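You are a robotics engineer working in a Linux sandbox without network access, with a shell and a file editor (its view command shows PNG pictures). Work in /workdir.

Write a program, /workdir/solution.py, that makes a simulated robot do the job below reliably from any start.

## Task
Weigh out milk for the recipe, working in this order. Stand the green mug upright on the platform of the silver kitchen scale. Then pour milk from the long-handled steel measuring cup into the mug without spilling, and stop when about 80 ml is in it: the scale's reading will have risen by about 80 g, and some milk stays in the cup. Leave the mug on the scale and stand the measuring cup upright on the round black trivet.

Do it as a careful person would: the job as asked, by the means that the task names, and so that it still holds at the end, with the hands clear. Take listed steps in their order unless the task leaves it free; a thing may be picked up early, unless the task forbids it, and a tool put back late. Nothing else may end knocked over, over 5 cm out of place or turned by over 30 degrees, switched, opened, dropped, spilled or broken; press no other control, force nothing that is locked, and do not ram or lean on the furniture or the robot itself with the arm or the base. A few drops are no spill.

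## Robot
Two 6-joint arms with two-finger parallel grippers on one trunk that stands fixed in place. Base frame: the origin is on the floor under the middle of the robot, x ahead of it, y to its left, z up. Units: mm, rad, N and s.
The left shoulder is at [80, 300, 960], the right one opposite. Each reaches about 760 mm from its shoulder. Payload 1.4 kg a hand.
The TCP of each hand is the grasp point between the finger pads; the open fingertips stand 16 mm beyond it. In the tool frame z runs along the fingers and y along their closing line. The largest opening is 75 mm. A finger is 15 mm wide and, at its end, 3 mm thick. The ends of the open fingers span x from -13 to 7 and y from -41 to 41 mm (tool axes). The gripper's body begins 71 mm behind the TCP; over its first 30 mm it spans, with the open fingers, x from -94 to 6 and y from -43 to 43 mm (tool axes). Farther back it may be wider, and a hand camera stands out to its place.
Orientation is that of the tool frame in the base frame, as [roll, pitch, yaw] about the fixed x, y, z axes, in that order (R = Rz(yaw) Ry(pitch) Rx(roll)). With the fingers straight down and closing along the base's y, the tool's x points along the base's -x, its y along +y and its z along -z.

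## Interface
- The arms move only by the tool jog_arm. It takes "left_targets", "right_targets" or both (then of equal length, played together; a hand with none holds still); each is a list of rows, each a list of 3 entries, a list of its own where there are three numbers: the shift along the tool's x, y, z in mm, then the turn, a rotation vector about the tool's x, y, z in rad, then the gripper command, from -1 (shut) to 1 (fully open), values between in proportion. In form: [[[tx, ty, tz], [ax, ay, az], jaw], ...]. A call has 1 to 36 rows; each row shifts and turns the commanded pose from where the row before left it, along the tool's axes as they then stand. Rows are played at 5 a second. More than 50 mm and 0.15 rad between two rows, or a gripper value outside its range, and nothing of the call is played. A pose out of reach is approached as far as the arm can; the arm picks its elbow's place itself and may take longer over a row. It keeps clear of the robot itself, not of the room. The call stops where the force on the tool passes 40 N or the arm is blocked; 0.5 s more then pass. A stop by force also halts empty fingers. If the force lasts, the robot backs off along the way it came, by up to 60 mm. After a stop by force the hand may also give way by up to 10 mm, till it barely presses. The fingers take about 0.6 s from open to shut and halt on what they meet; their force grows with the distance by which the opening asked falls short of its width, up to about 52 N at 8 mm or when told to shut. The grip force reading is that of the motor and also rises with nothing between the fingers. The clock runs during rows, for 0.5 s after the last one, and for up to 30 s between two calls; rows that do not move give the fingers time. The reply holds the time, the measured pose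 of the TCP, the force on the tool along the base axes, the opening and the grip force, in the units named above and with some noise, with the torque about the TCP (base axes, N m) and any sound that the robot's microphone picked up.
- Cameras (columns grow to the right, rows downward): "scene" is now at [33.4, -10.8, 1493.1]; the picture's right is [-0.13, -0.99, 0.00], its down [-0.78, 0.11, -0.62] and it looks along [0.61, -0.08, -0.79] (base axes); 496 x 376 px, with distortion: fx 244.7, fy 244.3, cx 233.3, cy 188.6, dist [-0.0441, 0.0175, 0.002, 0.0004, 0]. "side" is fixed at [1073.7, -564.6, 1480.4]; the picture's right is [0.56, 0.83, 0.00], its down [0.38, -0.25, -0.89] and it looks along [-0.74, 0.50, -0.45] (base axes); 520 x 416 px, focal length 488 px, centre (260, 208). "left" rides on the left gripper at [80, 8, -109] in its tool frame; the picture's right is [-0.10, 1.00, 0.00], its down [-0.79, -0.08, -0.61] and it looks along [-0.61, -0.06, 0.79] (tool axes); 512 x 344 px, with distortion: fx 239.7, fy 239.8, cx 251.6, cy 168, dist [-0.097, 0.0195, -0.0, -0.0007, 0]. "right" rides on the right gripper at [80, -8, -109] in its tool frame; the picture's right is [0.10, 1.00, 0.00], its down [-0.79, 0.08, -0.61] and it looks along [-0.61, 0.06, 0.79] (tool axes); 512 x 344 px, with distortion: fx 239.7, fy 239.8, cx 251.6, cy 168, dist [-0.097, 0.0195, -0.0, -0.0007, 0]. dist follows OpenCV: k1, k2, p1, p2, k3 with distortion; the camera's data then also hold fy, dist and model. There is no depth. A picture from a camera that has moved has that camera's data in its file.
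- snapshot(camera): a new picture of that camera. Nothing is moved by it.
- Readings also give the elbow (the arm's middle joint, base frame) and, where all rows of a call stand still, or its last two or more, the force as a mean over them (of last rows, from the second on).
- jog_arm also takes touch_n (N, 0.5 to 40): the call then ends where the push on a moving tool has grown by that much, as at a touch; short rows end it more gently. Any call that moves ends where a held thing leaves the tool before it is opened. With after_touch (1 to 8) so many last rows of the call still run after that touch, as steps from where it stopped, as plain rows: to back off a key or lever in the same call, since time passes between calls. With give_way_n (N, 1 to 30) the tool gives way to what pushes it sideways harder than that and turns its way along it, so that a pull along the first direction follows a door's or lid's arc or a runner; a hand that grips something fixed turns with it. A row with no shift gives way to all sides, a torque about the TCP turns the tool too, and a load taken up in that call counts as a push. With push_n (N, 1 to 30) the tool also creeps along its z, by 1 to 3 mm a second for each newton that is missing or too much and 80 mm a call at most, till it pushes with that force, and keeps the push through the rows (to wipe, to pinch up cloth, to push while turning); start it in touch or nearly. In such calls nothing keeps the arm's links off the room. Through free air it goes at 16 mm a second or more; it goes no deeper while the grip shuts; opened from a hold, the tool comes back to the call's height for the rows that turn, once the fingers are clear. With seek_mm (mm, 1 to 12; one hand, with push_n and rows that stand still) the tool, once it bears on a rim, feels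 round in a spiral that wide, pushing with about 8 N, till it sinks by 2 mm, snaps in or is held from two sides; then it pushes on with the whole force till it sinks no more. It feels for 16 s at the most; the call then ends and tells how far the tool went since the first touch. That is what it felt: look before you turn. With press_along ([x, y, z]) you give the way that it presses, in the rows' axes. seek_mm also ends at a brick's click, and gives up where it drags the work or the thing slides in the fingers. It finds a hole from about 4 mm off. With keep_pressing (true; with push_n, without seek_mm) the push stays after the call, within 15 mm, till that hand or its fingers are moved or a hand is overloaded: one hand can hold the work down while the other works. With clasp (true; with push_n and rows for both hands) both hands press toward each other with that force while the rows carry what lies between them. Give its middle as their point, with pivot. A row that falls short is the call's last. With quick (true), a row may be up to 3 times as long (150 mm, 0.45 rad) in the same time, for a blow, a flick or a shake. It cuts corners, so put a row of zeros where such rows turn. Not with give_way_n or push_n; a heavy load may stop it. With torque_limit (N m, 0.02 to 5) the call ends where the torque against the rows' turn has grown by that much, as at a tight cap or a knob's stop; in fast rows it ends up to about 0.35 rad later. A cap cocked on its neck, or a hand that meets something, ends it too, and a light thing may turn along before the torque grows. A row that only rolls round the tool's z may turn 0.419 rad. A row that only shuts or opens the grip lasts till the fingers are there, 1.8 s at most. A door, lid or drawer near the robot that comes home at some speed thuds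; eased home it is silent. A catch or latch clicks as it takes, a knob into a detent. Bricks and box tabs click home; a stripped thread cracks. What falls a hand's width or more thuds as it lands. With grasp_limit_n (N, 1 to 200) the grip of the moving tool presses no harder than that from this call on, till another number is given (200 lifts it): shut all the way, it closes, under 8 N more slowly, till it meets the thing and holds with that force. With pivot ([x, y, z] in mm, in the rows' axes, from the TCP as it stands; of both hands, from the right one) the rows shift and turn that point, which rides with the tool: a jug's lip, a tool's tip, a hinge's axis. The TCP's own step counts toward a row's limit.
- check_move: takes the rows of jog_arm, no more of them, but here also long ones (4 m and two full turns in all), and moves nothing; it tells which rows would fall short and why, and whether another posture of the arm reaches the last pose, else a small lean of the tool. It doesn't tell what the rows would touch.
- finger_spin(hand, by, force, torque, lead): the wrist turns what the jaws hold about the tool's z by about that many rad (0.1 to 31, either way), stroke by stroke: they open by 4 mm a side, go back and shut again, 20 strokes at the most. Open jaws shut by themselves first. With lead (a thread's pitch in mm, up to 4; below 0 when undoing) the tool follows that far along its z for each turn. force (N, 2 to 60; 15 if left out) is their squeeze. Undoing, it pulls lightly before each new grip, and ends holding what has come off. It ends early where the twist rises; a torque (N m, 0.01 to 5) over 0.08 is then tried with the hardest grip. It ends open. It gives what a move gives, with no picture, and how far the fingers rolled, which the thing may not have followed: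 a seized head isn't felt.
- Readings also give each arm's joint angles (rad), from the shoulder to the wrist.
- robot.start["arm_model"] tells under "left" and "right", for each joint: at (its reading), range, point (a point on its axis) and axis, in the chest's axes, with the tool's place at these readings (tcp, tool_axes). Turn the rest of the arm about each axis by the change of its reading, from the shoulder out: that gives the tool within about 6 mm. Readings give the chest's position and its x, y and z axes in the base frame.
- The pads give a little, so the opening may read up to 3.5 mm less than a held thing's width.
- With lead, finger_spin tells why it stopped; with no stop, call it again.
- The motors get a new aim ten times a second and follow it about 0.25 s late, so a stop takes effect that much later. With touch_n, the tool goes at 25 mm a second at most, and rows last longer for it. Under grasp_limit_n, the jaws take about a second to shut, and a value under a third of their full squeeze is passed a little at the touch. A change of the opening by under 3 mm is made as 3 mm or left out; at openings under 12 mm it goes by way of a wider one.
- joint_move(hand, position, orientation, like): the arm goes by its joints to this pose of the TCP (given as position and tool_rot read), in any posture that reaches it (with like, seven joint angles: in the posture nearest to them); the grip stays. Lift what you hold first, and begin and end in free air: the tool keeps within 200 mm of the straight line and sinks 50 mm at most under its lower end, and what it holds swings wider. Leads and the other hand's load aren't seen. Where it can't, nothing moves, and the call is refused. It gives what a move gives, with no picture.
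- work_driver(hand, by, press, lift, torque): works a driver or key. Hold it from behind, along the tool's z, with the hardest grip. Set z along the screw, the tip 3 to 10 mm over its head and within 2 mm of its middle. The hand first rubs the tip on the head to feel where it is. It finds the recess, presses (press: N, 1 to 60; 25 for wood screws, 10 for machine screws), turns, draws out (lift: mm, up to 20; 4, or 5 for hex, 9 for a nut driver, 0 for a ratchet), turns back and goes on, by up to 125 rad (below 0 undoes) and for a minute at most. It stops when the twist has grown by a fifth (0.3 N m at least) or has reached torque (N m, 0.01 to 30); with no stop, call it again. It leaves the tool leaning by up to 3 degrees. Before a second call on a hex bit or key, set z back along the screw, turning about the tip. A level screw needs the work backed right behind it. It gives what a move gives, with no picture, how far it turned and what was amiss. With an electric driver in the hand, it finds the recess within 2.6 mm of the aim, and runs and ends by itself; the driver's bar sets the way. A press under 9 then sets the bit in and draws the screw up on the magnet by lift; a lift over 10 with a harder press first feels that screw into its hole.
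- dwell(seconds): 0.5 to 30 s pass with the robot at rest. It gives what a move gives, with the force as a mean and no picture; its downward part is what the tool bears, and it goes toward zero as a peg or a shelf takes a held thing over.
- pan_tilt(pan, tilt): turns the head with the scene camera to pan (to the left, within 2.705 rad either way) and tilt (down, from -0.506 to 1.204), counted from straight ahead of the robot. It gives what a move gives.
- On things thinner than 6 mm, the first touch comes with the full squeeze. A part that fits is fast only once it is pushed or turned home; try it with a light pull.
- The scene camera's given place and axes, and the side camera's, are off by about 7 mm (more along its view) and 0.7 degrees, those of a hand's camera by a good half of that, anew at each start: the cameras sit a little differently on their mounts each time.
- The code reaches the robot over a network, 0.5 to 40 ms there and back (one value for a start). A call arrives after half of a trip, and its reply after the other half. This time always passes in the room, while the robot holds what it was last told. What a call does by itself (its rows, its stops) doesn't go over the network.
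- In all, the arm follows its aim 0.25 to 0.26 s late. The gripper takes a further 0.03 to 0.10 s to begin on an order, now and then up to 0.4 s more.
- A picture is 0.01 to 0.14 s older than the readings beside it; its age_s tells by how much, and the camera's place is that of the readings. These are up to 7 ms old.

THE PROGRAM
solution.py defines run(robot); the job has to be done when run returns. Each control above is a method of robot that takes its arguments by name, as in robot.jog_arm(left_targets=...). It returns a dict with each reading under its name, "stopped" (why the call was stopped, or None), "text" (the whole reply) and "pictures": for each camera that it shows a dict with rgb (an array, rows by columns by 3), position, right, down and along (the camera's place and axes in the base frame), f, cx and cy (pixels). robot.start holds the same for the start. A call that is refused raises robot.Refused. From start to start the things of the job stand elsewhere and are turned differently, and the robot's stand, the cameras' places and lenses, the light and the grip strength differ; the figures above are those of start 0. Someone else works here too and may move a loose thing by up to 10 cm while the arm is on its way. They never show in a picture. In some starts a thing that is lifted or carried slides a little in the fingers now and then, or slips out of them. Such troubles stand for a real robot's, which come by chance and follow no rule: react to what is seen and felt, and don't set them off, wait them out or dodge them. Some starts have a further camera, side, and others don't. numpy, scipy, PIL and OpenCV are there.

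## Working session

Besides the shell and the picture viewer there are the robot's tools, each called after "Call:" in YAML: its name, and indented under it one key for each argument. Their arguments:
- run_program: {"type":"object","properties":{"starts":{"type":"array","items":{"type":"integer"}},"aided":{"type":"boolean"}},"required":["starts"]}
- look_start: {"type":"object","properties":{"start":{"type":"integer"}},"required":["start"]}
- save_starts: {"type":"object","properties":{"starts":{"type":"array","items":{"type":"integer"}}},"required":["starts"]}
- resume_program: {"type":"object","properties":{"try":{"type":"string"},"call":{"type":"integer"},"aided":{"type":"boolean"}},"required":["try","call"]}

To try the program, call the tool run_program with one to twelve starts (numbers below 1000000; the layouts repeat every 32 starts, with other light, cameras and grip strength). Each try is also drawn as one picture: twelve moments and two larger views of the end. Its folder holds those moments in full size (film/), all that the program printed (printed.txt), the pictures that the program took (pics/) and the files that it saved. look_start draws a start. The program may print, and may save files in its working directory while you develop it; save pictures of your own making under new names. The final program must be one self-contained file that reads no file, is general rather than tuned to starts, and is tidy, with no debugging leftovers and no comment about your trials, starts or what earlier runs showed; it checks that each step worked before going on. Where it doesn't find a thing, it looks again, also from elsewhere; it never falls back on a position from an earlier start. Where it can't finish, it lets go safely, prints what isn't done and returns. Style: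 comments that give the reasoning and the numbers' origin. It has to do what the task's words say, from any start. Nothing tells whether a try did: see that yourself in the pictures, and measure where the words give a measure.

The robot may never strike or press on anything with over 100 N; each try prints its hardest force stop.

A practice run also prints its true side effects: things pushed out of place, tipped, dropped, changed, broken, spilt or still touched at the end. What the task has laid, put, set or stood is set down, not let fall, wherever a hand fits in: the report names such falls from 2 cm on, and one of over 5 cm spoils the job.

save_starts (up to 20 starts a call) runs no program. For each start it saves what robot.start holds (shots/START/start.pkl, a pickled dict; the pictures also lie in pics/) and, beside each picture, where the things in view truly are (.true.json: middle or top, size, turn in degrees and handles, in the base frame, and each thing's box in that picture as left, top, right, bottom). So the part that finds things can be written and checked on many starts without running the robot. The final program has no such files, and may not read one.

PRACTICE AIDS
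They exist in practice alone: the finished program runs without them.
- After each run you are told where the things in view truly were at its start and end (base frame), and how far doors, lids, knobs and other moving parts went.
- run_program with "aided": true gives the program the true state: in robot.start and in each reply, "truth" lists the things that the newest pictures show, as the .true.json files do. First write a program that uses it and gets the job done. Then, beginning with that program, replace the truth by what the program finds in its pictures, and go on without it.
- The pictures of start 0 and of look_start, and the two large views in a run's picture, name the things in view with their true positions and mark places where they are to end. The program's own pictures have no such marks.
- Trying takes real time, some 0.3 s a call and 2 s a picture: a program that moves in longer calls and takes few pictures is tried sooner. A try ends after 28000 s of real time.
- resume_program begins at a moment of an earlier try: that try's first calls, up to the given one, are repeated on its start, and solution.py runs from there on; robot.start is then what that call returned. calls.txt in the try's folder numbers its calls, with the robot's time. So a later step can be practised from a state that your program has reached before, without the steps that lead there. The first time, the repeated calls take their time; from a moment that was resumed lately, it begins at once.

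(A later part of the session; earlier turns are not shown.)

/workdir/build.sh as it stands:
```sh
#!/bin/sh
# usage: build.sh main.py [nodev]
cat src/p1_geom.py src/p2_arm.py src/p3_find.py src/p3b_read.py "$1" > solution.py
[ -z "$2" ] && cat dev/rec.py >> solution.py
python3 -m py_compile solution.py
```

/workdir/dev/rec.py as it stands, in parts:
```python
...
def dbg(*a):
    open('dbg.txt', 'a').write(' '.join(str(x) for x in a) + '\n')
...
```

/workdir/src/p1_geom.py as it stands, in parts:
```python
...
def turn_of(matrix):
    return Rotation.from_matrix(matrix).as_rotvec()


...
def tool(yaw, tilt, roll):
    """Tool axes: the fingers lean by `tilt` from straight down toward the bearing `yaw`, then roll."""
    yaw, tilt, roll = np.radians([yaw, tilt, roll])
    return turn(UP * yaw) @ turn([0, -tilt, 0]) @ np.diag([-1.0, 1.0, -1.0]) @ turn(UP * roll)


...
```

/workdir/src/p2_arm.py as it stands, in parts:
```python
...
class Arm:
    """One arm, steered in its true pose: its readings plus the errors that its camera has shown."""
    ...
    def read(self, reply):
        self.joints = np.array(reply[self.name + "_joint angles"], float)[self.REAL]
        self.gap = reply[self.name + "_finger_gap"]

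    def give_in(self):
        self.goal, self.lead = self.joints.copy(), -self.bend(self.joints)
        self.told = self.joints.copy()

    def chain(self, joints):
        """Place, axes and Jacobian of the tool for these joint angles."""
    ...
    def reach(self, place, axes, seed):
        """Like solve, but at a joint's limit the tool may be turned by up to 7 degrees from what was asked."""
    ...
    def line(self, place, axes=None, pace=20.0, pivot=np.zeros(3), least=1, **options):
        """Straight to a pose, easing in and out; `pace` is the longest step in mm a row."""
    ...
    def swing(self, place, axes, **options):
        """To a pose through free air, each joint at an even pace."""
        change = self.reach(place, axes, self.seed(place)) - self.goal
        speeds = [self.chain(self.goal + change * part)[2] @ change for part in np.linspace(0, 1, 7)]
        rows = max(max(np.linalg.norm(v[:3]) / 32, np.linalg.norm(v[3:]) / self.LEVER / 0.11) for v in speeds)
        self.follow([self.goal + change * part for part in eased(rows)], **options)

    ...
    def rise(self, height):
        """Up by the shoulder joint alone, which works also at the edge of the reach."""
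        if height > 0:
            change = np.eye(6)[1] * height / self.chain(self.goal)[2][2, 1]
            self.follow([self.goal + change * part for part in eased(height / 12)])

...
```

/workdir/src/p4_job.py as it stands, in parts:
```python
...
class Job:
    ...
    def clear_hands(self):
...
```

View /workdir/runs/022_start10/film.png

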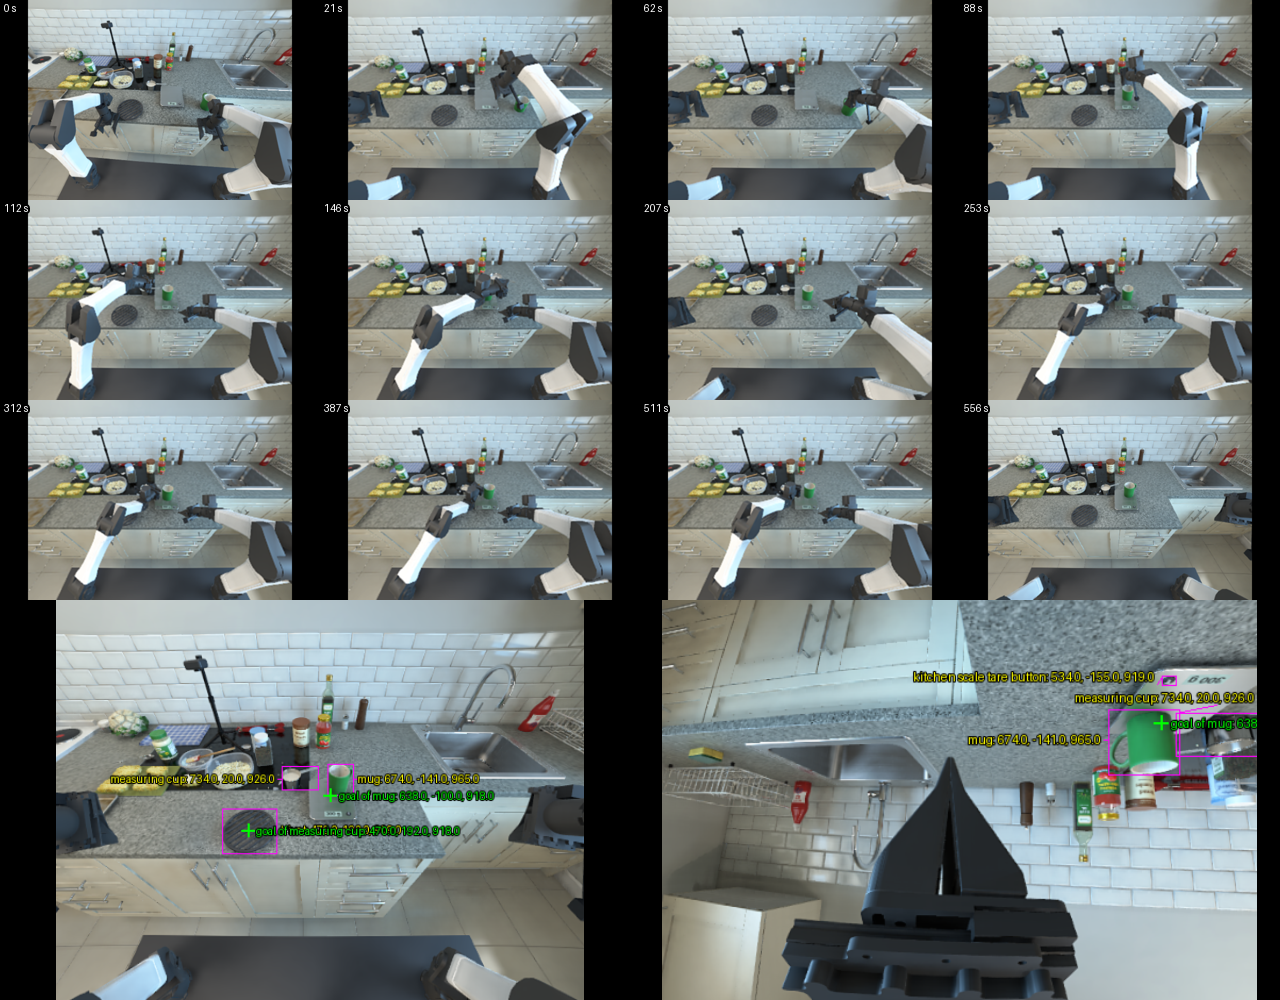

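```bash
cd /workdir && cat > dev/t42.py <<'E'
import sys
exec(open('/workdir/dev/lib.py').read())
run=sys.argv[1]; lo,hi=int(sys.argv[2]),int(sys.argv[3])
L=[e for e in pickle.load(open(f'/workdir/runs/{run}/log.pkl','rb')) if e[0]=='call']
class R: start=pickle.load(open('/workdir/shots/0/start.pkl','rb'))
for i in range(lo-1,hi):
    e=L[i]
    if e[1]=='jog_arm' and 'left_targets' in e[2]:
        l=pickle.loads(e[4])[1]; a=Arm(R,'left'); a.__dict__.update(l); r=e[3]
        q=np.array(r['left_joint angles'])[Arm.REAL]
        print(i+1,len(e[2]['left_targets']),'dt %.1f'%(r['clock']-max([x[3].get('clock',0) for x in L[:i]]+[0])),'q',q.round(2),'q-goal',np.degrees(q-l['goal']).round(1),'told-q',np.degrees(l['told']-q).round(1),(a.chain(q)[0]-a.chain(l['goal'])[0]).round(),r['left_ft_force'],r['left_finger_gap'],'STOP' if r['stopped'] else '')
        if r['stopped'] and len(sys.argv)>4: print([x for x in r['text'].split('\n') if not x.startswith(('left_','right_','truth','chest','head','clock'))][:6])
print(np.array(R.start['arm_model']['left']['range']).round(2).tolist())
E
python3 dev/t42.py 022_start19 53 70 x | cut -c1-330; python3 dev/t42.py 022_start10 67 80 | cut -c1-200;  python3 dev/t42.py 022_start11 54 62 | cut -c1-200
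```

```text
53 1 dt 0.7 q [ 0.4   0.83  1.55 -0.8   1.35 -1.61] q-goal [-0.  -0.  -0.1  0.   0.3  0.3] told-q [ 0.2  0.9 -0.7  0.7  0.1  0. ] [1. 1. 0.] [-4.8, 2.1, 0.1] 36.5 
55 4 dt 1.7 q [ 0.4   0.83  1.55 -0.79  1.35 -1.61] q-goal [-0.  -0.  -0.1  0.5  0.3  0.5] told-q [ 0.2  0.9 -0.7  0.2  0.1 -0.2] [ 1.  1. -2.] [-4.4, 1.9, 1.5] 14.5 
56 12 dt 3.4 q [ 0.4   0.88  1.57 -0.98  1.33 -1.51] q-goal [ 0.1  0.1  0.4  1.6 -0.   1.4] told-q [ 0.1 -0.1 -0.4 -3.2 -0.2 -1.7] [ -1.  -2. -12.] [0.2, 0.5, -0.6] 2.2 STOP
["left joints allow a turn about the tool's z of: [0.524, -3.491]", 'stops so far: 1', 'stopped in row 12 (left hand): the arm was blocked; the commanded pose is now the measured one']
57 28 dt 6.7 q [ 0.4   0.4   1.73 -0.65  1.33 -1.54] q-goal [-0.   0.8 -0.3  1.8 -0.2 -0.1] told-q [ 0.  -1.8 -0.8 -4.6  0.1 -1.4] [  3.  -2. -13.] [-0.4, 0.0, -0.8] 2.2 STOP
["left joints allow a turn about the tool's z of: [0.349, -3.491]", 'stops so far: 2', 'stopped in row 28 (left hand): the arm was blocked; the commanded pose is now the measured one']
58 33 dt 7.6 q [ 0.7   0.56  1.46 -0.58  1.06 -1.52] q-goal [-0.2 -0.6 -0.9  1.4  0.1  1. ] told-q [ 0.2 -0.6 -0.3 -4.4 -0.2 -2.5] [1. 2. 7.] [-1.3, 0.0, -0.5] 2.2 STOP
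["left joints allow a turn about the tool's z of: [0.524, -3.491]", 'stops so far: 3', 'stopped in row 33 (left hand): the arm was blocked; the commanded pose is now the measured one']
60 16 dt 4.4 q [ 0.68  0.56  1.44 -0.62  1.06 -1.33] q-goal [ 0.3 -0.6 -0.7  2.4  0.   0.6] told-q [-0.3 -0.6 -0.5 -5.3 -0.1 -2. ] [-2. -2.  2.] [0.0, 0.2, -0.8] 2.2 STOP
["left joints allow a turn about the tool's z of: [0.698, -3.316]", 'stops so far: 4', 'stopped in row 16 (left hand): the arm was blocked; the commanded pose is now the measured one']
62 5 dt 2.2 q [ 0.66  0.56  1.51 -0.74  1.05 -1.34] q-goal [-0.  -0.7 -0.3 -0.5  0.2 -0.1] told-q [-0.1 -0.  -0.4 -2.8 -0.5 -1.6] [-1.  2. 12.] [-6.2, 3.5, -0.6] 2.2 
63 1 dt 0.8 q [ 0.66  0.57  1.51 -0.74  1.04 -1.34] q-goal [-0.1 -0.4 -0.3 -0.4  0.  -0.1] told-q [-0.   0.1 -0.3 -2.3 -0.4 -1.1] [-0.  2.  8.] [-3.5, 2.6, 0.3] 2.2 
64 1 dt 1.2 q [ 0.66  0.57  1.51 -0.7   1.04 -1.32] q-goal [-0.  -0.1  0.   1.6  0.   0.7] told-q [ 0.1  0.  -0.4 -4.1 -0.4 -1.9] [ 1. -0. -6.] [-0.5, -0.2, -0.6] 2.2 STOP
["left joints allow a turn about the tool's z of: [0.698, -3.316]", 'stops so far: 5', 'stopped in row 1 (left hand): the arm was blocked; the commanded pose is now the measured one']
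65 1 dt 0.7 q [ 0.66  0.58  1.51 -0.73  1.05 -1.34] q-goal [-0.   0.3  0.   0.1  0.1 -0.1] told-q [ 0.  -0.2 -0.  -3.3 -0.1 -1.4] [ 1. -0. -4.] [4.2, -3.1, -0.1] 2.2 
66 1 dt 1.2 q [ 0.66  0.58  1.52 -0.7   1.04 -1.32] q-goal [-0.   0.5  0.3  2.   0.   0.9] told-q [ 0.  -1.9 -0.3 -5.2 -0.2 -2.1] [  2.  -2. -17.] [-2.2, 0.6, -0.7] 2.2 STOP
["left joints allow a turn about the tool's z of: [0.698, -3.316]", 'stops so far: 6', 'stopped in row 1 (left hand): the arm was blocked; the commanded pose is now the measured one']
67 4 dt 1.9 q [ 0.66  0.58  1.52 -0.69  1.05 -1.32] q-goal [-0.   0.5  0.1  2.3  0.2  0.9] told-q [ 0.  -1.7 -1.3 -5.2 -0.3 -2.2] [  3.  -1. -17.] [-0.9, 1.1, -1.2] 2.2 STOP
["left joints allow a turn about the tool's z of: [0.698, -3.316]", 'stops so far: 7', 'stopped in row 4 (left hand): the arm was blocked; the commanded pose is now the measured one']
[[-2.58, 3.02], [-1.54, 2.06], [0.0, 0.0], [0.03, 3.05], [-1.54, 1.54], [0.03, 3.11], [-2.06, 2.06]]
68 4 dt 1.7 q [ 0.51  0.93  1.38 -0.69  1.48 -1.67] q-goal [-0.   0.3  0.   0.6  0.   0.1] told-q [ 0.2  0.4 -0.5 -0.1  0.3  0.1] [ 0.  0. -6.] [-3.3, 3.1, 0.4] 14.0 
69 12 dt 2.9 q [ 0.51  0.96  1.4  -0.87  1.46 -1.59] q-goal [ 0.1 -0.1  0.3  1.8 -0.3  0.6] told-q [ 0.   0.2 -0.3 -3.3  0.  -0.9] [-1. -2. -9.] [-4.1, 1.9, -0.9] 3.6 
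70 28 dt 6.7 q [ 0.51  0.49  1.6  -0.58  1.47 -1.6 ] q-goal [-0.   0.7  0.   1.6 -0.2  0.4] told-q [ 0.  -1.8 -1.1 -4.2  0.  -2. ] [  3.  -2. -15.] [-1.3, 0.4, -1.3] 3.6 STOP
71 34 dt 7.4 q [ 0.77  0.7   1.21 -0.49  1.11 -1.61] q-goal [-0.1 -0.9 -0.8 -0.3 -0.1 -0.3] told-q [ 0.1 -0.3 -0.4 -2.6  0.  -1.2] [-2.  3. 19.] [-3.3, 2.8, 0.3] 3.2 
73 20 dt 4.8 q [ 0.74  0.7   1.17 -0.57  1.13 -1.36] q-goal [-0.2 -0.7 -0.9  0.  -0.4 -0.4] told-q [ 0.2 -0.5 -0.2 -2.9  0.3 -1. ] [-2.  3. 17.] [5.3, -5.2, -0.1] 3.2 
75 10 dt 3.6 q [ 0.76  0.7   1.3  -0.66  1.14 -1.34] q-goal [-0.1 -0.5 -1.1  2.7 -0.2  0.9] told-q [ 0.3 -0.2  0.4 -6.   0.3 -1.9] [1. 0. 3.] [0.6, 0.8, 0.5] 3.2 STOP
76 1 dt 0.8 q [ 0.76  0.72  1.33 -0.71  1.14 -1.35] q-goal [-0.1  0.4  0.8 -0.   0.   0.2] told-q [ 0.1 -0.1 -0.2 -3.   0.1 -1.7] [  1.  -0. -11.] [-0.7, 2.0, -1.3] 3.2 
77 3 dt 1.6 q [ 0.76  0.72  1.32 -0.66  1.14 -1.33] q-goal [-0.1  0.5  0.2  2.4 -0.1  1. ] told-q [ 0.1 -1.7 -1.3 -5.3 -0.  -2.4] [  3.  -2. -18.] [0.3, 0.7, -1.3] 3.2 STOP
78 4 dt 1.9 q [ 0.75  0.72  1.33 -0.67  1.14 -1.33] q-goal [-0.2  0.5  0.4  2.  -0.2  1. ] told-q [ 0.2 -1.8 -1.6 -4.9  0.1 -2.4] [  4.  -1. -19.] [0.3, 0.1, -1.2] 3.2 STOP
79 4 dt 1.9 q [ 0.76  0.72  1.31 -0.65  1.14 -1.34] q-goal [-0.1  0.5 -0.7  3.3 -0.1  0.8] told-q [ 0.1 -1.8 -0.5 -6.2 -0.  -2.1] [  4.  -2. -15.] [-1.2, 0.7, -0.2] 3.2 STOP
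80 1 dt 1.2 q [ 0.75  0.72  1.33 -0.65  1.14 -1.34] q-goal [-0.2  0.5  0.6  3.3 -0.1  0.8] told-q [ 0.3 -2.  -0.2 -6.4  0.1 -2.3] [  4.  -1. -25.] [-0.3, 0.6, -1.3] 3.2 STOP
[[-2.58, 3.02], [-1.54, 2.06], [0.0, 0.0], [0.03, 3.05], [-1.54, 1.54], [0.03, 3.11], [-2.06, 2.06]]
54 1 dt 0.7 q [ 0.47  0.87  1.54 -0.71  1.47 -1.71] q-goal [-0.  -0.1 -0.1 -0.8  0.1 -0.1] told-q [ 0.4  1.5  0.4  2.2 -0.3 -0.2] [1. 0. 5.] [-1.5, 2.6, 2.8] 37.5 
55 13 dt 3.2 q [ 0.48  1.03  1.21 -0.53  1.47 -1.71] q-goal [-0.2 -0.4  0.2 -0.3 -0.4 -0.1] told-q [ 0.3  1.  -0.7  0.6  0.6 -0.2] [0. 1. 5.] [-10.5, 5.6, 1.4] 37.7 
56 1 dt 0.7 q [ 0.48  1.03  1.2  -0.53  1.48 -1.71] q-goal [-0.1 -0.3 -0.1 -0.3  0.2 -0.1] told-q [ 0.3  1.1 -0.5  0.8  0.2  0.2] [1. 1. 6.] [-4.4, 3.6, 2.1] 37.6 
57 1 dt 0.8 q [ 0.48  1.04  1.2  -0.53  1.48 -1.71] q-goal [-0.1 -0.1 -0.2 -0.3 -0.  -0.1] told-q [ 0.3  1.1 -0.4  1.  -0.1  0.2] [1. 0. 4.] [-5.4, 4.0, 2.2] 37.6 
58 1 dt 0.7 q [ 0.48  1.04  1.2  -0.53  1.48 -1.71] q-goal [-0.1 -0.  -0.4 -0.3 -0.   0. ] told-q [ 0.3  1.1  0.6  1.1 -0.1  0.1] [1. 0. 5.] [-3.9, 2.1, 4.4] 37.5 
59 1 dt 0.7 q [ 0.48  1.04  1.2  -0.53  1.48 -1.71] q-goal [-0.1 -0.1 -0.4 -0.3 -0.   0. ] told-q [ 0.3  1.2  0.9  1.3 -0.1  0.1] [1. 0. 6.] [-1.2, 1.6, 3.6] 37.5 
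60 1 dt 0.8 q [ 0.48  1.04  1.2  -0.54  1.48 -1.71] q-goal [-0.1 -0.1 -0.1 -0.7 -0.   0. ] told-q [ 0.3  1.2  0.8  1.9 -0.1  0.1] [1. 0. 5.] [0.2, 0.0, 3.1] 37.5 
62 4 dt 1.6 q [ 0.48  1.04  1.21 -0.54  1.48 -1.7 ] q-goal [-0.1 -0.   0.2 -0.4 -0.   0.1] told-q [ 0.3  1.2  0.5  1.6 -0.1  0. ] [0. 1. 0.] [0.5, 1.1, 3.2] 14.5 
[[-2.58, 3.02], [-1.54, 2.06], [0.0, 0.0], [0.03, 3.05], [-1.54, 1.54], [0.03, 3.11], [-2.06, 2.06]]
```

```bash
cd /workdir && cat > /tmp/expE.py <<'E'


def run(robot):
    job = Job(robot); job.clear_hands(); arm = job.left
    for tilt, x in ((70, 540), (0, 450)):
        axes = tool(0, tilt, 90 if tilt else 0)
        arm.swing(np.array([x, 400, 1060.]), axes, gap=75)
        z0 = 965 if tilt else 935
        arm.line(np.array([x, 400, z0]), axes)
        for d in range(4, 90, 4):
            joints = arm.reach(np.array([x, 400, z0 - d]), axes, arm.goal)
            p0, a0, _ = arm.chain(arm.told); p1, a1, _ = arm.chain(joints)
            r = robot.jog_arm(left_targets=[[(a0.T @ (p1 - p0)).tolist(), turn_of(a0.T @ a1).tolist(), 1.0]])
            arm.read(r); arm.told = arm.goal = joints; p, a, _ = arm.chain(arm.joints)
            dbg(tilt, d, np.degrees(joints - arm.joints), p1 - p, "%.1f" % np.degrees(np.linalg.norm(turn_of(a1 @ a.T))), r["left_ft_force"], r["left_wrist_torque"], r["stopped"] and r["stopped"][:60])
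            if r["stopped"]: break
        arm.give_in(); arm.rise(120)
E
cat src/p4_job.py /tmp/expE.py > /tmp/main.py && ./build.sh /tmp/main.py; grep -h -m2 "^ sq l" runs/022*/dbg.txt | paste - - | cut -c1-90; grep -h -m1 "^watch l" runs/022*/dbg.txt | paste - - - -; ls runs | grep 022 | tr '\n' ' '
```

```text
 sq l [1.9 7.4 1.1] 0.13 148	 sq l [-0.2 -0.2 -0.5] 0.14 175
 sq l [-1.4  3.4  1.7] 0.12 103	 sq l [-0.5 -0.1 -0.4] 0.13 146
 sq l [-0.9 -0.2  0.8] 0.28 101	 sq l [-0.4 -0.1 -0.4] 0.12 138
 sq l [-0.7  0.   1.6] 0.18 127	 sq l [-0.1 -0.  -0.2] 0.13 200
 sq l [ 3.4 -0.4 -0.4] 0.14 128	 sq l [-0.6 -0.1 -0.3] 0.15 161
 sq l [-3.  -1.4  0.5] 0.13 123	 sq l [ 0.1 -0.  -0.4] 0.16 181
 sq l [ 2.  -2.4 -2.3] 0.12 143	 sq l [-0.3 -0.2 -0.5] 0.14 172
 sq l [5.  5.1 1.1] 0.13 150	 sq l [-0.3 -0.3 -0.4] 0.23 174
 sq l [ 0.2 -2.3 -0.1] 0.14 124	 sq l [ 0.1 -0.3 -0.6] 0.14 170
 sq l [ 1.6 -1.9 -1.6] 0.13 162	 sq l [-0.2 -0.2 -0.5] 0.15 205
 sq l [0.1 3.8 1.1] 0.24 114	 sq l [-0.2 -0.4 -0.3] 0.13 169
 sq l [3.2 0.1 0.4] 0.18 98	 sq l [-0.7 -0.4 -0.2] 0.14 118
watch l [-32.6  -5.7  -0.6] 0.63	watch l [12.3 -1.5 -1.7] 0.68	watch l [4.5 6.6 3.6] 0.71	watch l [8.8 7.2 2.2] 0.69
watch l [-12.8  14.4  -4.8] 0.65	watch l [10.3  4.   3.2] 0.63	watch l [-5.7 -9.3  4.4] 0.68	watch l [-26.9   4.9  -5.9] 0.62
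watch l [ -9.3 -11.7   3.1] 0.66	watch l [ 2.6 -6.2  3.5] 0.67	watch l [ -6.8 -10.4  -2.2] 0.68	watch l [-9.4 -1.3 -8.1] 0.68
022_start10 022_start11 022_start12 022_start13 022_start15 022_start17 022_start18 022_start19 022_start4 022_start6 022_start8 022_start9 
```

Call:
run_program:
  starts: [19]
  aided: true

```text
start 19: the program crashed; ended at 41 s after 31 calls; force stops 0; side effects: none; picture: runs/023_start19/film.png
truly, at the start (base frame, mm): mug middle [449.0, -174.0, 947.0], turned 99.0 degrees; kitchen scale pan top [638.0, -50.0, 918.0], turned -90.0 degrees; measuring cup middle [709.0, 73.0, 926.0], turned -90.0 degrees; trivet top [498.0, 184.0, 918.0], turned 22.0 degrees; trivet middle [498.0, 184.0, 909.0], turned 22.0 degrees; kitchen scale tare button middle [534.0, -105.0, 919.0], slid to -0.0 (shut 0.0, open 2.0); top right drawer unit drawer middle [609.0, -200.0, 781.0], slid to 0.0 (shut 0.0, open 475.0); right base cupboard door middle [409.0, 201.0, 511.0], turned to 0.0 degrees (shut 0.0, open 108.0); kitchen scale middle [620.0, -50.0, 909.0], turned -90.0 degrees; second right drawer unit drawer middle [609.0, -200.0, 637.0], slid to 0.0 (shut 0.0, open 475.0)
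truly, at the end (base frame, mm): mug middle [449.0, -174.0, 947.0], turned 99.0 degrees; kitchen scale pan top [638.0, -50.0, 918.0], turned -90.0 degrees; measuring cup middle [709.0, 73.0, 926.0], turned -90.0 degrees; trivet top [498.0, 184.0, 918.0], turned 22.0 degrees; crumb tub middle [772.0, 375.0, 926.0], turned -73.0 degrees; trivet middle [498.0, 184.0, 909.0], turned 22.0 degrees; mayonnaise-coated cauliflower slice middle [735.0, 561.0, 908.0], turned -84.0 degrees; silicone spatula middle [882.0, 498.0, 942.0], turned 98.0 degrees; mayonnaise tub middle [865.0, 559.0, 920.0], turned -85.0 degrees; herb jar middle [884.0, 243.0, 967.0], turned 11.0 degrees; herb jar lid middle [884.0, 243.0, 1028.0], turned 11.0 degrees; narrow cauliflower slice middle [700.0, 718.0, 915.0], turned -82.0 degrees; small cauliflower slice middle [797.0, 725.0, 915.0], turned -100.0 degrees; grated topping canister middle [977.0, 279.0, 956.0], turned -70.0 degrees; topping canister lid middle [977.0, 279.0, 1011.0], turned -70.0 degrees; spare lid middle [1000.0, 356.0, 906.0], turned -90.0 degrees
truly, parts that move: kitchen scale tare button slides from 0 (shut) to 2 (open) mm: -0 at the start, -0 to -0 on the way, -0 at the end; top right drawer unit drawer slides from 0 (shut) to 475 (open) mm: 0 at the start, 0 to 0 on the way, 0 at the end; right base cupboard door turns from 0 (shut) to 108 (open) degrees: 0 at the start, 0 to 0 on the way, 0 at the end; second right drawer unit drawer slides from 0 (shut) to 475 (open) mm: 0 at the start, 0 to 0 on the way, 0 at the end
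Traceback (most recent call last):
  File "solution.py", line 1359, in run
    try: _run(_Rec(robot))
         ~~~~^^^^^^^^^^^^^
  File "solution.py", line 1298, in run
    arm.swing(np.array([x, 400, 1060.]), axes, gap=75)
    ~~~~~~~~~^^^^^^^^^^^^^^^^^^^^^^^^^^^^^^^^^^^^^^^^^
  File "solution.py", line 415, in swing
    change = self.reach(place, axes, self.seed(place)) - self.goal
             ~~~~~~~~~~^^^^^^^^^^^^^^^^^^^^^^^^^^^^^^^
  File "solution.py", line 353, in reach
    raise Trouble("the %s arm cannot reach %s" % (self.name, np.round(place)))
<run_path>.Trouble: the left arm cannot reach [ 450.  400. 1060.]
```

```bash
cd /workdir && cat runs/023_start19/dbg.txt | cut -c1-170
```

```text
70 4 [ 0.1  1.4  0.5  0.2 -0.1 -0.1] [ -1.9  -1.6 -15.9] 2.1 [-2.3, -0.3, 5.4] [-0.07, 0.21, 0.0] None
70 8 [ 0.1  1.7  0.6  0.4 -0.1 -0.1] [ -2.7  -1.7 -20.1] 2.7 [-3.9, 0.0, 5.8] [-0.11, 0.28, -0.05] None
70 12 [-0.   1.9  0.6  0.9 -0.3 -0.1] [ -3.6  -1.4 -23.6] 3.4 [-4.1, -0.1, 6.2] [-0.16, 0.33, -0.05] None
70 16 [-0.   1.9  0.6  1.8 -0.3  0. ] [ -4.8  -1.6 -27.2] 4.3 [-5.5, -0.8, 7.2] [-0.16, 0.35, -0.08] None
70 20 [-0.1  2.2  0.6  2.3 -0.5  0. ] [ -5.5  -1.4 -32. ] 5.2 [-5.4, -0.2, 6.6] [-0.19, 0.43, -0.05] None
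70 24 [-0.   2.2  0.8  2.8 -0.5  0.1] [ -6.6  -2.6 -35.2] 5.8 [-7.5, -0.2, 8.2] [-0.14, 0.42, -0.01] None
70 28 [-0.   2.4  0.8  3.4 -0.6  0.2] [ -7.1  -3.  -39.2] 6.6 [-6.5, -1.0, 9.6] [-0.18, 0.46, -0.02] None
70 32 [-0.   2.5  0.9  3.7 -0.6  0.2] [ -8.1  -3.2 -42.3] 7.2 [-6.1, -0.5, 8.3] [-0.29, 0.69, -0.22] None
70 36 [-0.   2.8  1.   4.  -0.2 -0.3] [ -9.1  -2.2 -46.3] 7.7 [-6.2, -0.6, 11.2] [-0.52, 0.93, -0.35] None
70 40 [ 0.1  2.9  1.2  4.4  0.3 -0.9] [-10.7  -1.9 -50.3] 8.5 [-7.3, 0.0, 12.3] [-0.7, 1.05, -0.54] None
70 44 [ 0.1  3.1  1.3  5.1  0.5 -1.2] [-11.9  -1.5 -54.7] 9.4 [-6.6, -0.3, 12.2] [-0.8, 1.21, -0.54] None
70 48 [ 0.2  3.2  1.4  5.9  1.  -1.4] [-13.5  -1.4 -59.3] 10.4 [-7.2, 0.5, 14.0] [-0.85, 1.24, -0.59] None
70 52 [ 0.2  3.4  1.6  6.2  1.  -1.7] [-14.6  -1.6 -63.3] 11.0 [-8.5, 0.8, 13.7] [-0.94, 1.37, -0.63] None
70 56 [ 0.2  3.8  1.7  6.5  1.1 -1.8] [-15.4  -1.4 -68.3] 11.8 [-8.7, 1.0, 14.1] [-0.98, 1.39, -0.68] None
70 60 [ 0.2  3.8  1.8  7.2  1.5 -1.9] [-16.9  -0.4 -72.7] 12.8 [-7.8, 0.6, 15.8] [-1.08, 1.61, -0.76] None
70 64 [ 0.3  4.2  1.8  7.8  1.7 -2. ] [-17.4  -0.5 -77.8] 13.7 [-9.1, 0.0, 16.1] [-1.14, 1.73, -0.84] None
70 68 [ 0.3  4.3  1.7  8.7  1.7 -2.3] [-17.6  -0.5 -81.2] 14.5 [-11.1, 0.3, 18.2] [-1.23, 1.86, -0.92] None
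70 72 [ 0.3  4.7  1.7  9.   1.8 -2.4] [-18.3  -0.3 -86.4] 15.3 [-11.0, 1.0, 17.9] [-1.23, 1.87, -1.0] None
70 76 [ 0.2  4.8  1.7 10.1  1.8 -2.6] [-19.1   0.1 -91.3] 16.4 [-11.4, 0.1, 17.7] [-1.27, 1.8, -0.92] None
70 80 [ 0.2  4.8  1.8 11.3  1.7 -2.8] [-19.8  -0.4 -96.4] 17.6 [-12.1, 0.1, 18.6] [-1.28, 1.8, -0.91] None
70 84 [ 0.3  4.9  1.8 12.   1.7 -2.9] [ -20.2   -1.  -100.9] 18.5 [-11.7, 0.3, 19.4] [-1.34, 1.81, -0.93] None
70 88 [ 0.2  5.2  1.9 12.4  1.7 -3. ] [ -20.9   -0.6 -105.2] 19.2 [-12.6, 0.1, 19.6] [-1.36, 1.86, -1.0] None
slack left [ 0.   0.   0.1 -0.7  2.7  0.1]
```

```bash
cd /workdir && cat > /tmp/expE.py <<'E'


def run(robot):
    job = Job(robot); job.clear_hands(); arm = job.left
    axes, x = tool(0, 70, 90), 540
    arm.swing(np.array([x, 400, 1060.]), axes, gap=75)
    def go(z, n):
        rows = []
        for joints in np.linspace(arm.told, arm.reach(np.array([x, 400, z]), axes, arm.goal), n + 1)[1:]:
            p0, a0, _ = arm.chain(arm.told); p1, a1, _ = arm.chain(joints)
            rows.append([(a0.T @ (p1 - p0)).tolist(), turn_of(a0.T @ a1).tolist(), 1.0]); arm.told = arm.goal = joints
        r = robot.jog_arm(left_targets=rows); arm.read(r); p, a, _ = arm.chain(arm.joints)
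        if r["stopped"]: arm.give_in()
        return "%.0f/%.1f/%.0fN%s" % (np.linalg.norm(p1 - p), np.degrees(np.linalg.norm(turn_of(a1 @ a.T))), np.linalg.norm(r["left_ft_force"]), " STOP " + r["stopped"][8:50] if r["stopped"] else "")
    for step, n in ((7, 1), (10, 1), (10, 5), (15, 5), (22, 5), (30, 5), (45, 8)):
        go(1010, 5); go(982, 5); out = [go(972, 3)]
        for d in range(step, 64, step):
            out.append(go(972 - d, n))
            if "STOP" in out[-1]: break
        dbg(step, n, *out)
    go(1050, 5)
E
cat src/p4_job.py /tmp/expE.py > /tmp/main.py && ./build.sh /tmp/main.py
```

```text
(no output)
```

Call:
run_program:
  starts: [13]

```text
start 13: the program ran to its end; ended at 80 s after 57 calls; force stops 0; side effects: none; picture: runs/024_start13/film.png
truly, at the start (base frame, mm): mug middle [522.0, -343.0, 947.0], turned 105.0 degrees; kitchen scale pan top [588.0, -50.0, 918.0], turned -90.0 degrees; measuring cup middle [659.0, 73.0, 926.0], turned -90.0 degrees; trivet top [424.0, 200.0, 918.0], turned -9.0 degrees; trivet middle [424.0, 200.0, 909.0], turned -9.0 degrees
truly, at the end (base frame, mm): mug middle [522.0, -343.0, 947.0], turned 105.0 degrees; kitchen scale pan top [588.0, -50.0, 918.0], turned -90.0 degrees; measuring cup middle [659.0, 73.0, 926.0], turned -90.0 degrees; trivet top [424.0, 200.0, 918.0], turned -9.0 degrees; crumb tub middle [722.0, 375.0, 926.0], turned -73.0 degrees; mayonnaise-coated cauliflower slice middle [685.0, 561.0, 908.0], turned -84.0 degrees; trivet middle [424.0, 200.0, 909.0], turned -9.0 degrees; silicone spatula middle [832.0, 498.0, 942.0], turned 98.0 degrees; herb jar lid middle [834.0, 243.0, 1028.0], turned 11.0 degrees; mayonnaise tub middle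 [815.0, 559.0, 920.0], turned -85.0 degrees; herb jar middle [834.0, 243.0, 967.0], turned 11.0 degrees; narrow cauliflower slice middle [650.0, 718.0, 915.0], turned -82.0 degrees; small cauliflower slice middle [747.0, 725.0, 915.0], turned -100.0 degrees; camera tripod middle [989.0, 456.0, 1114.0], turned -90.0 degrees; topping canister lid middle [927.0, 279.0, 1011.0], turned -70.0 degrees; grated topping canister middle [927.0, 279.0, 956.0], turned -70.0 degrees
```

```bash
cd /workdir && cat runs/024_start13/dbg.txt | grep -v ^STOP | cut -c1-220
```

```text
7 1 5/0.5/2N 4/0.4/2N 5/0.3/3N 5/0.4/3N 4/0.3/2N 4/0.3/3N 9/1.2/4N 19/2.7/5N 27/4.2/6N 36/5.8/6N
10 1 5/0.4/4N 3/0.3/3N 4/0.4/4N 3/0.4/2N 8/1.2/4N 19/3.0/5N 32/5.5/9N
10 5 5/0.3/2N 4/0.4/3N 3/0.4/3N 4/0.3/1N 8/1.0/3N 19/3.0/6N 32/5.4/7N
15 5 4/0.4/3N 4/0.3/2N 3/0.4/2N 13/2.0/5N 31/5.1/10N
22 5 4/0.3/2N 4/0.5/3N 11/1.6/3N
30 5 7/0.4/3N 4/0.4/3N 32/5.4/6N
45 8 3/0.4/2N 13/1.7/4N
```

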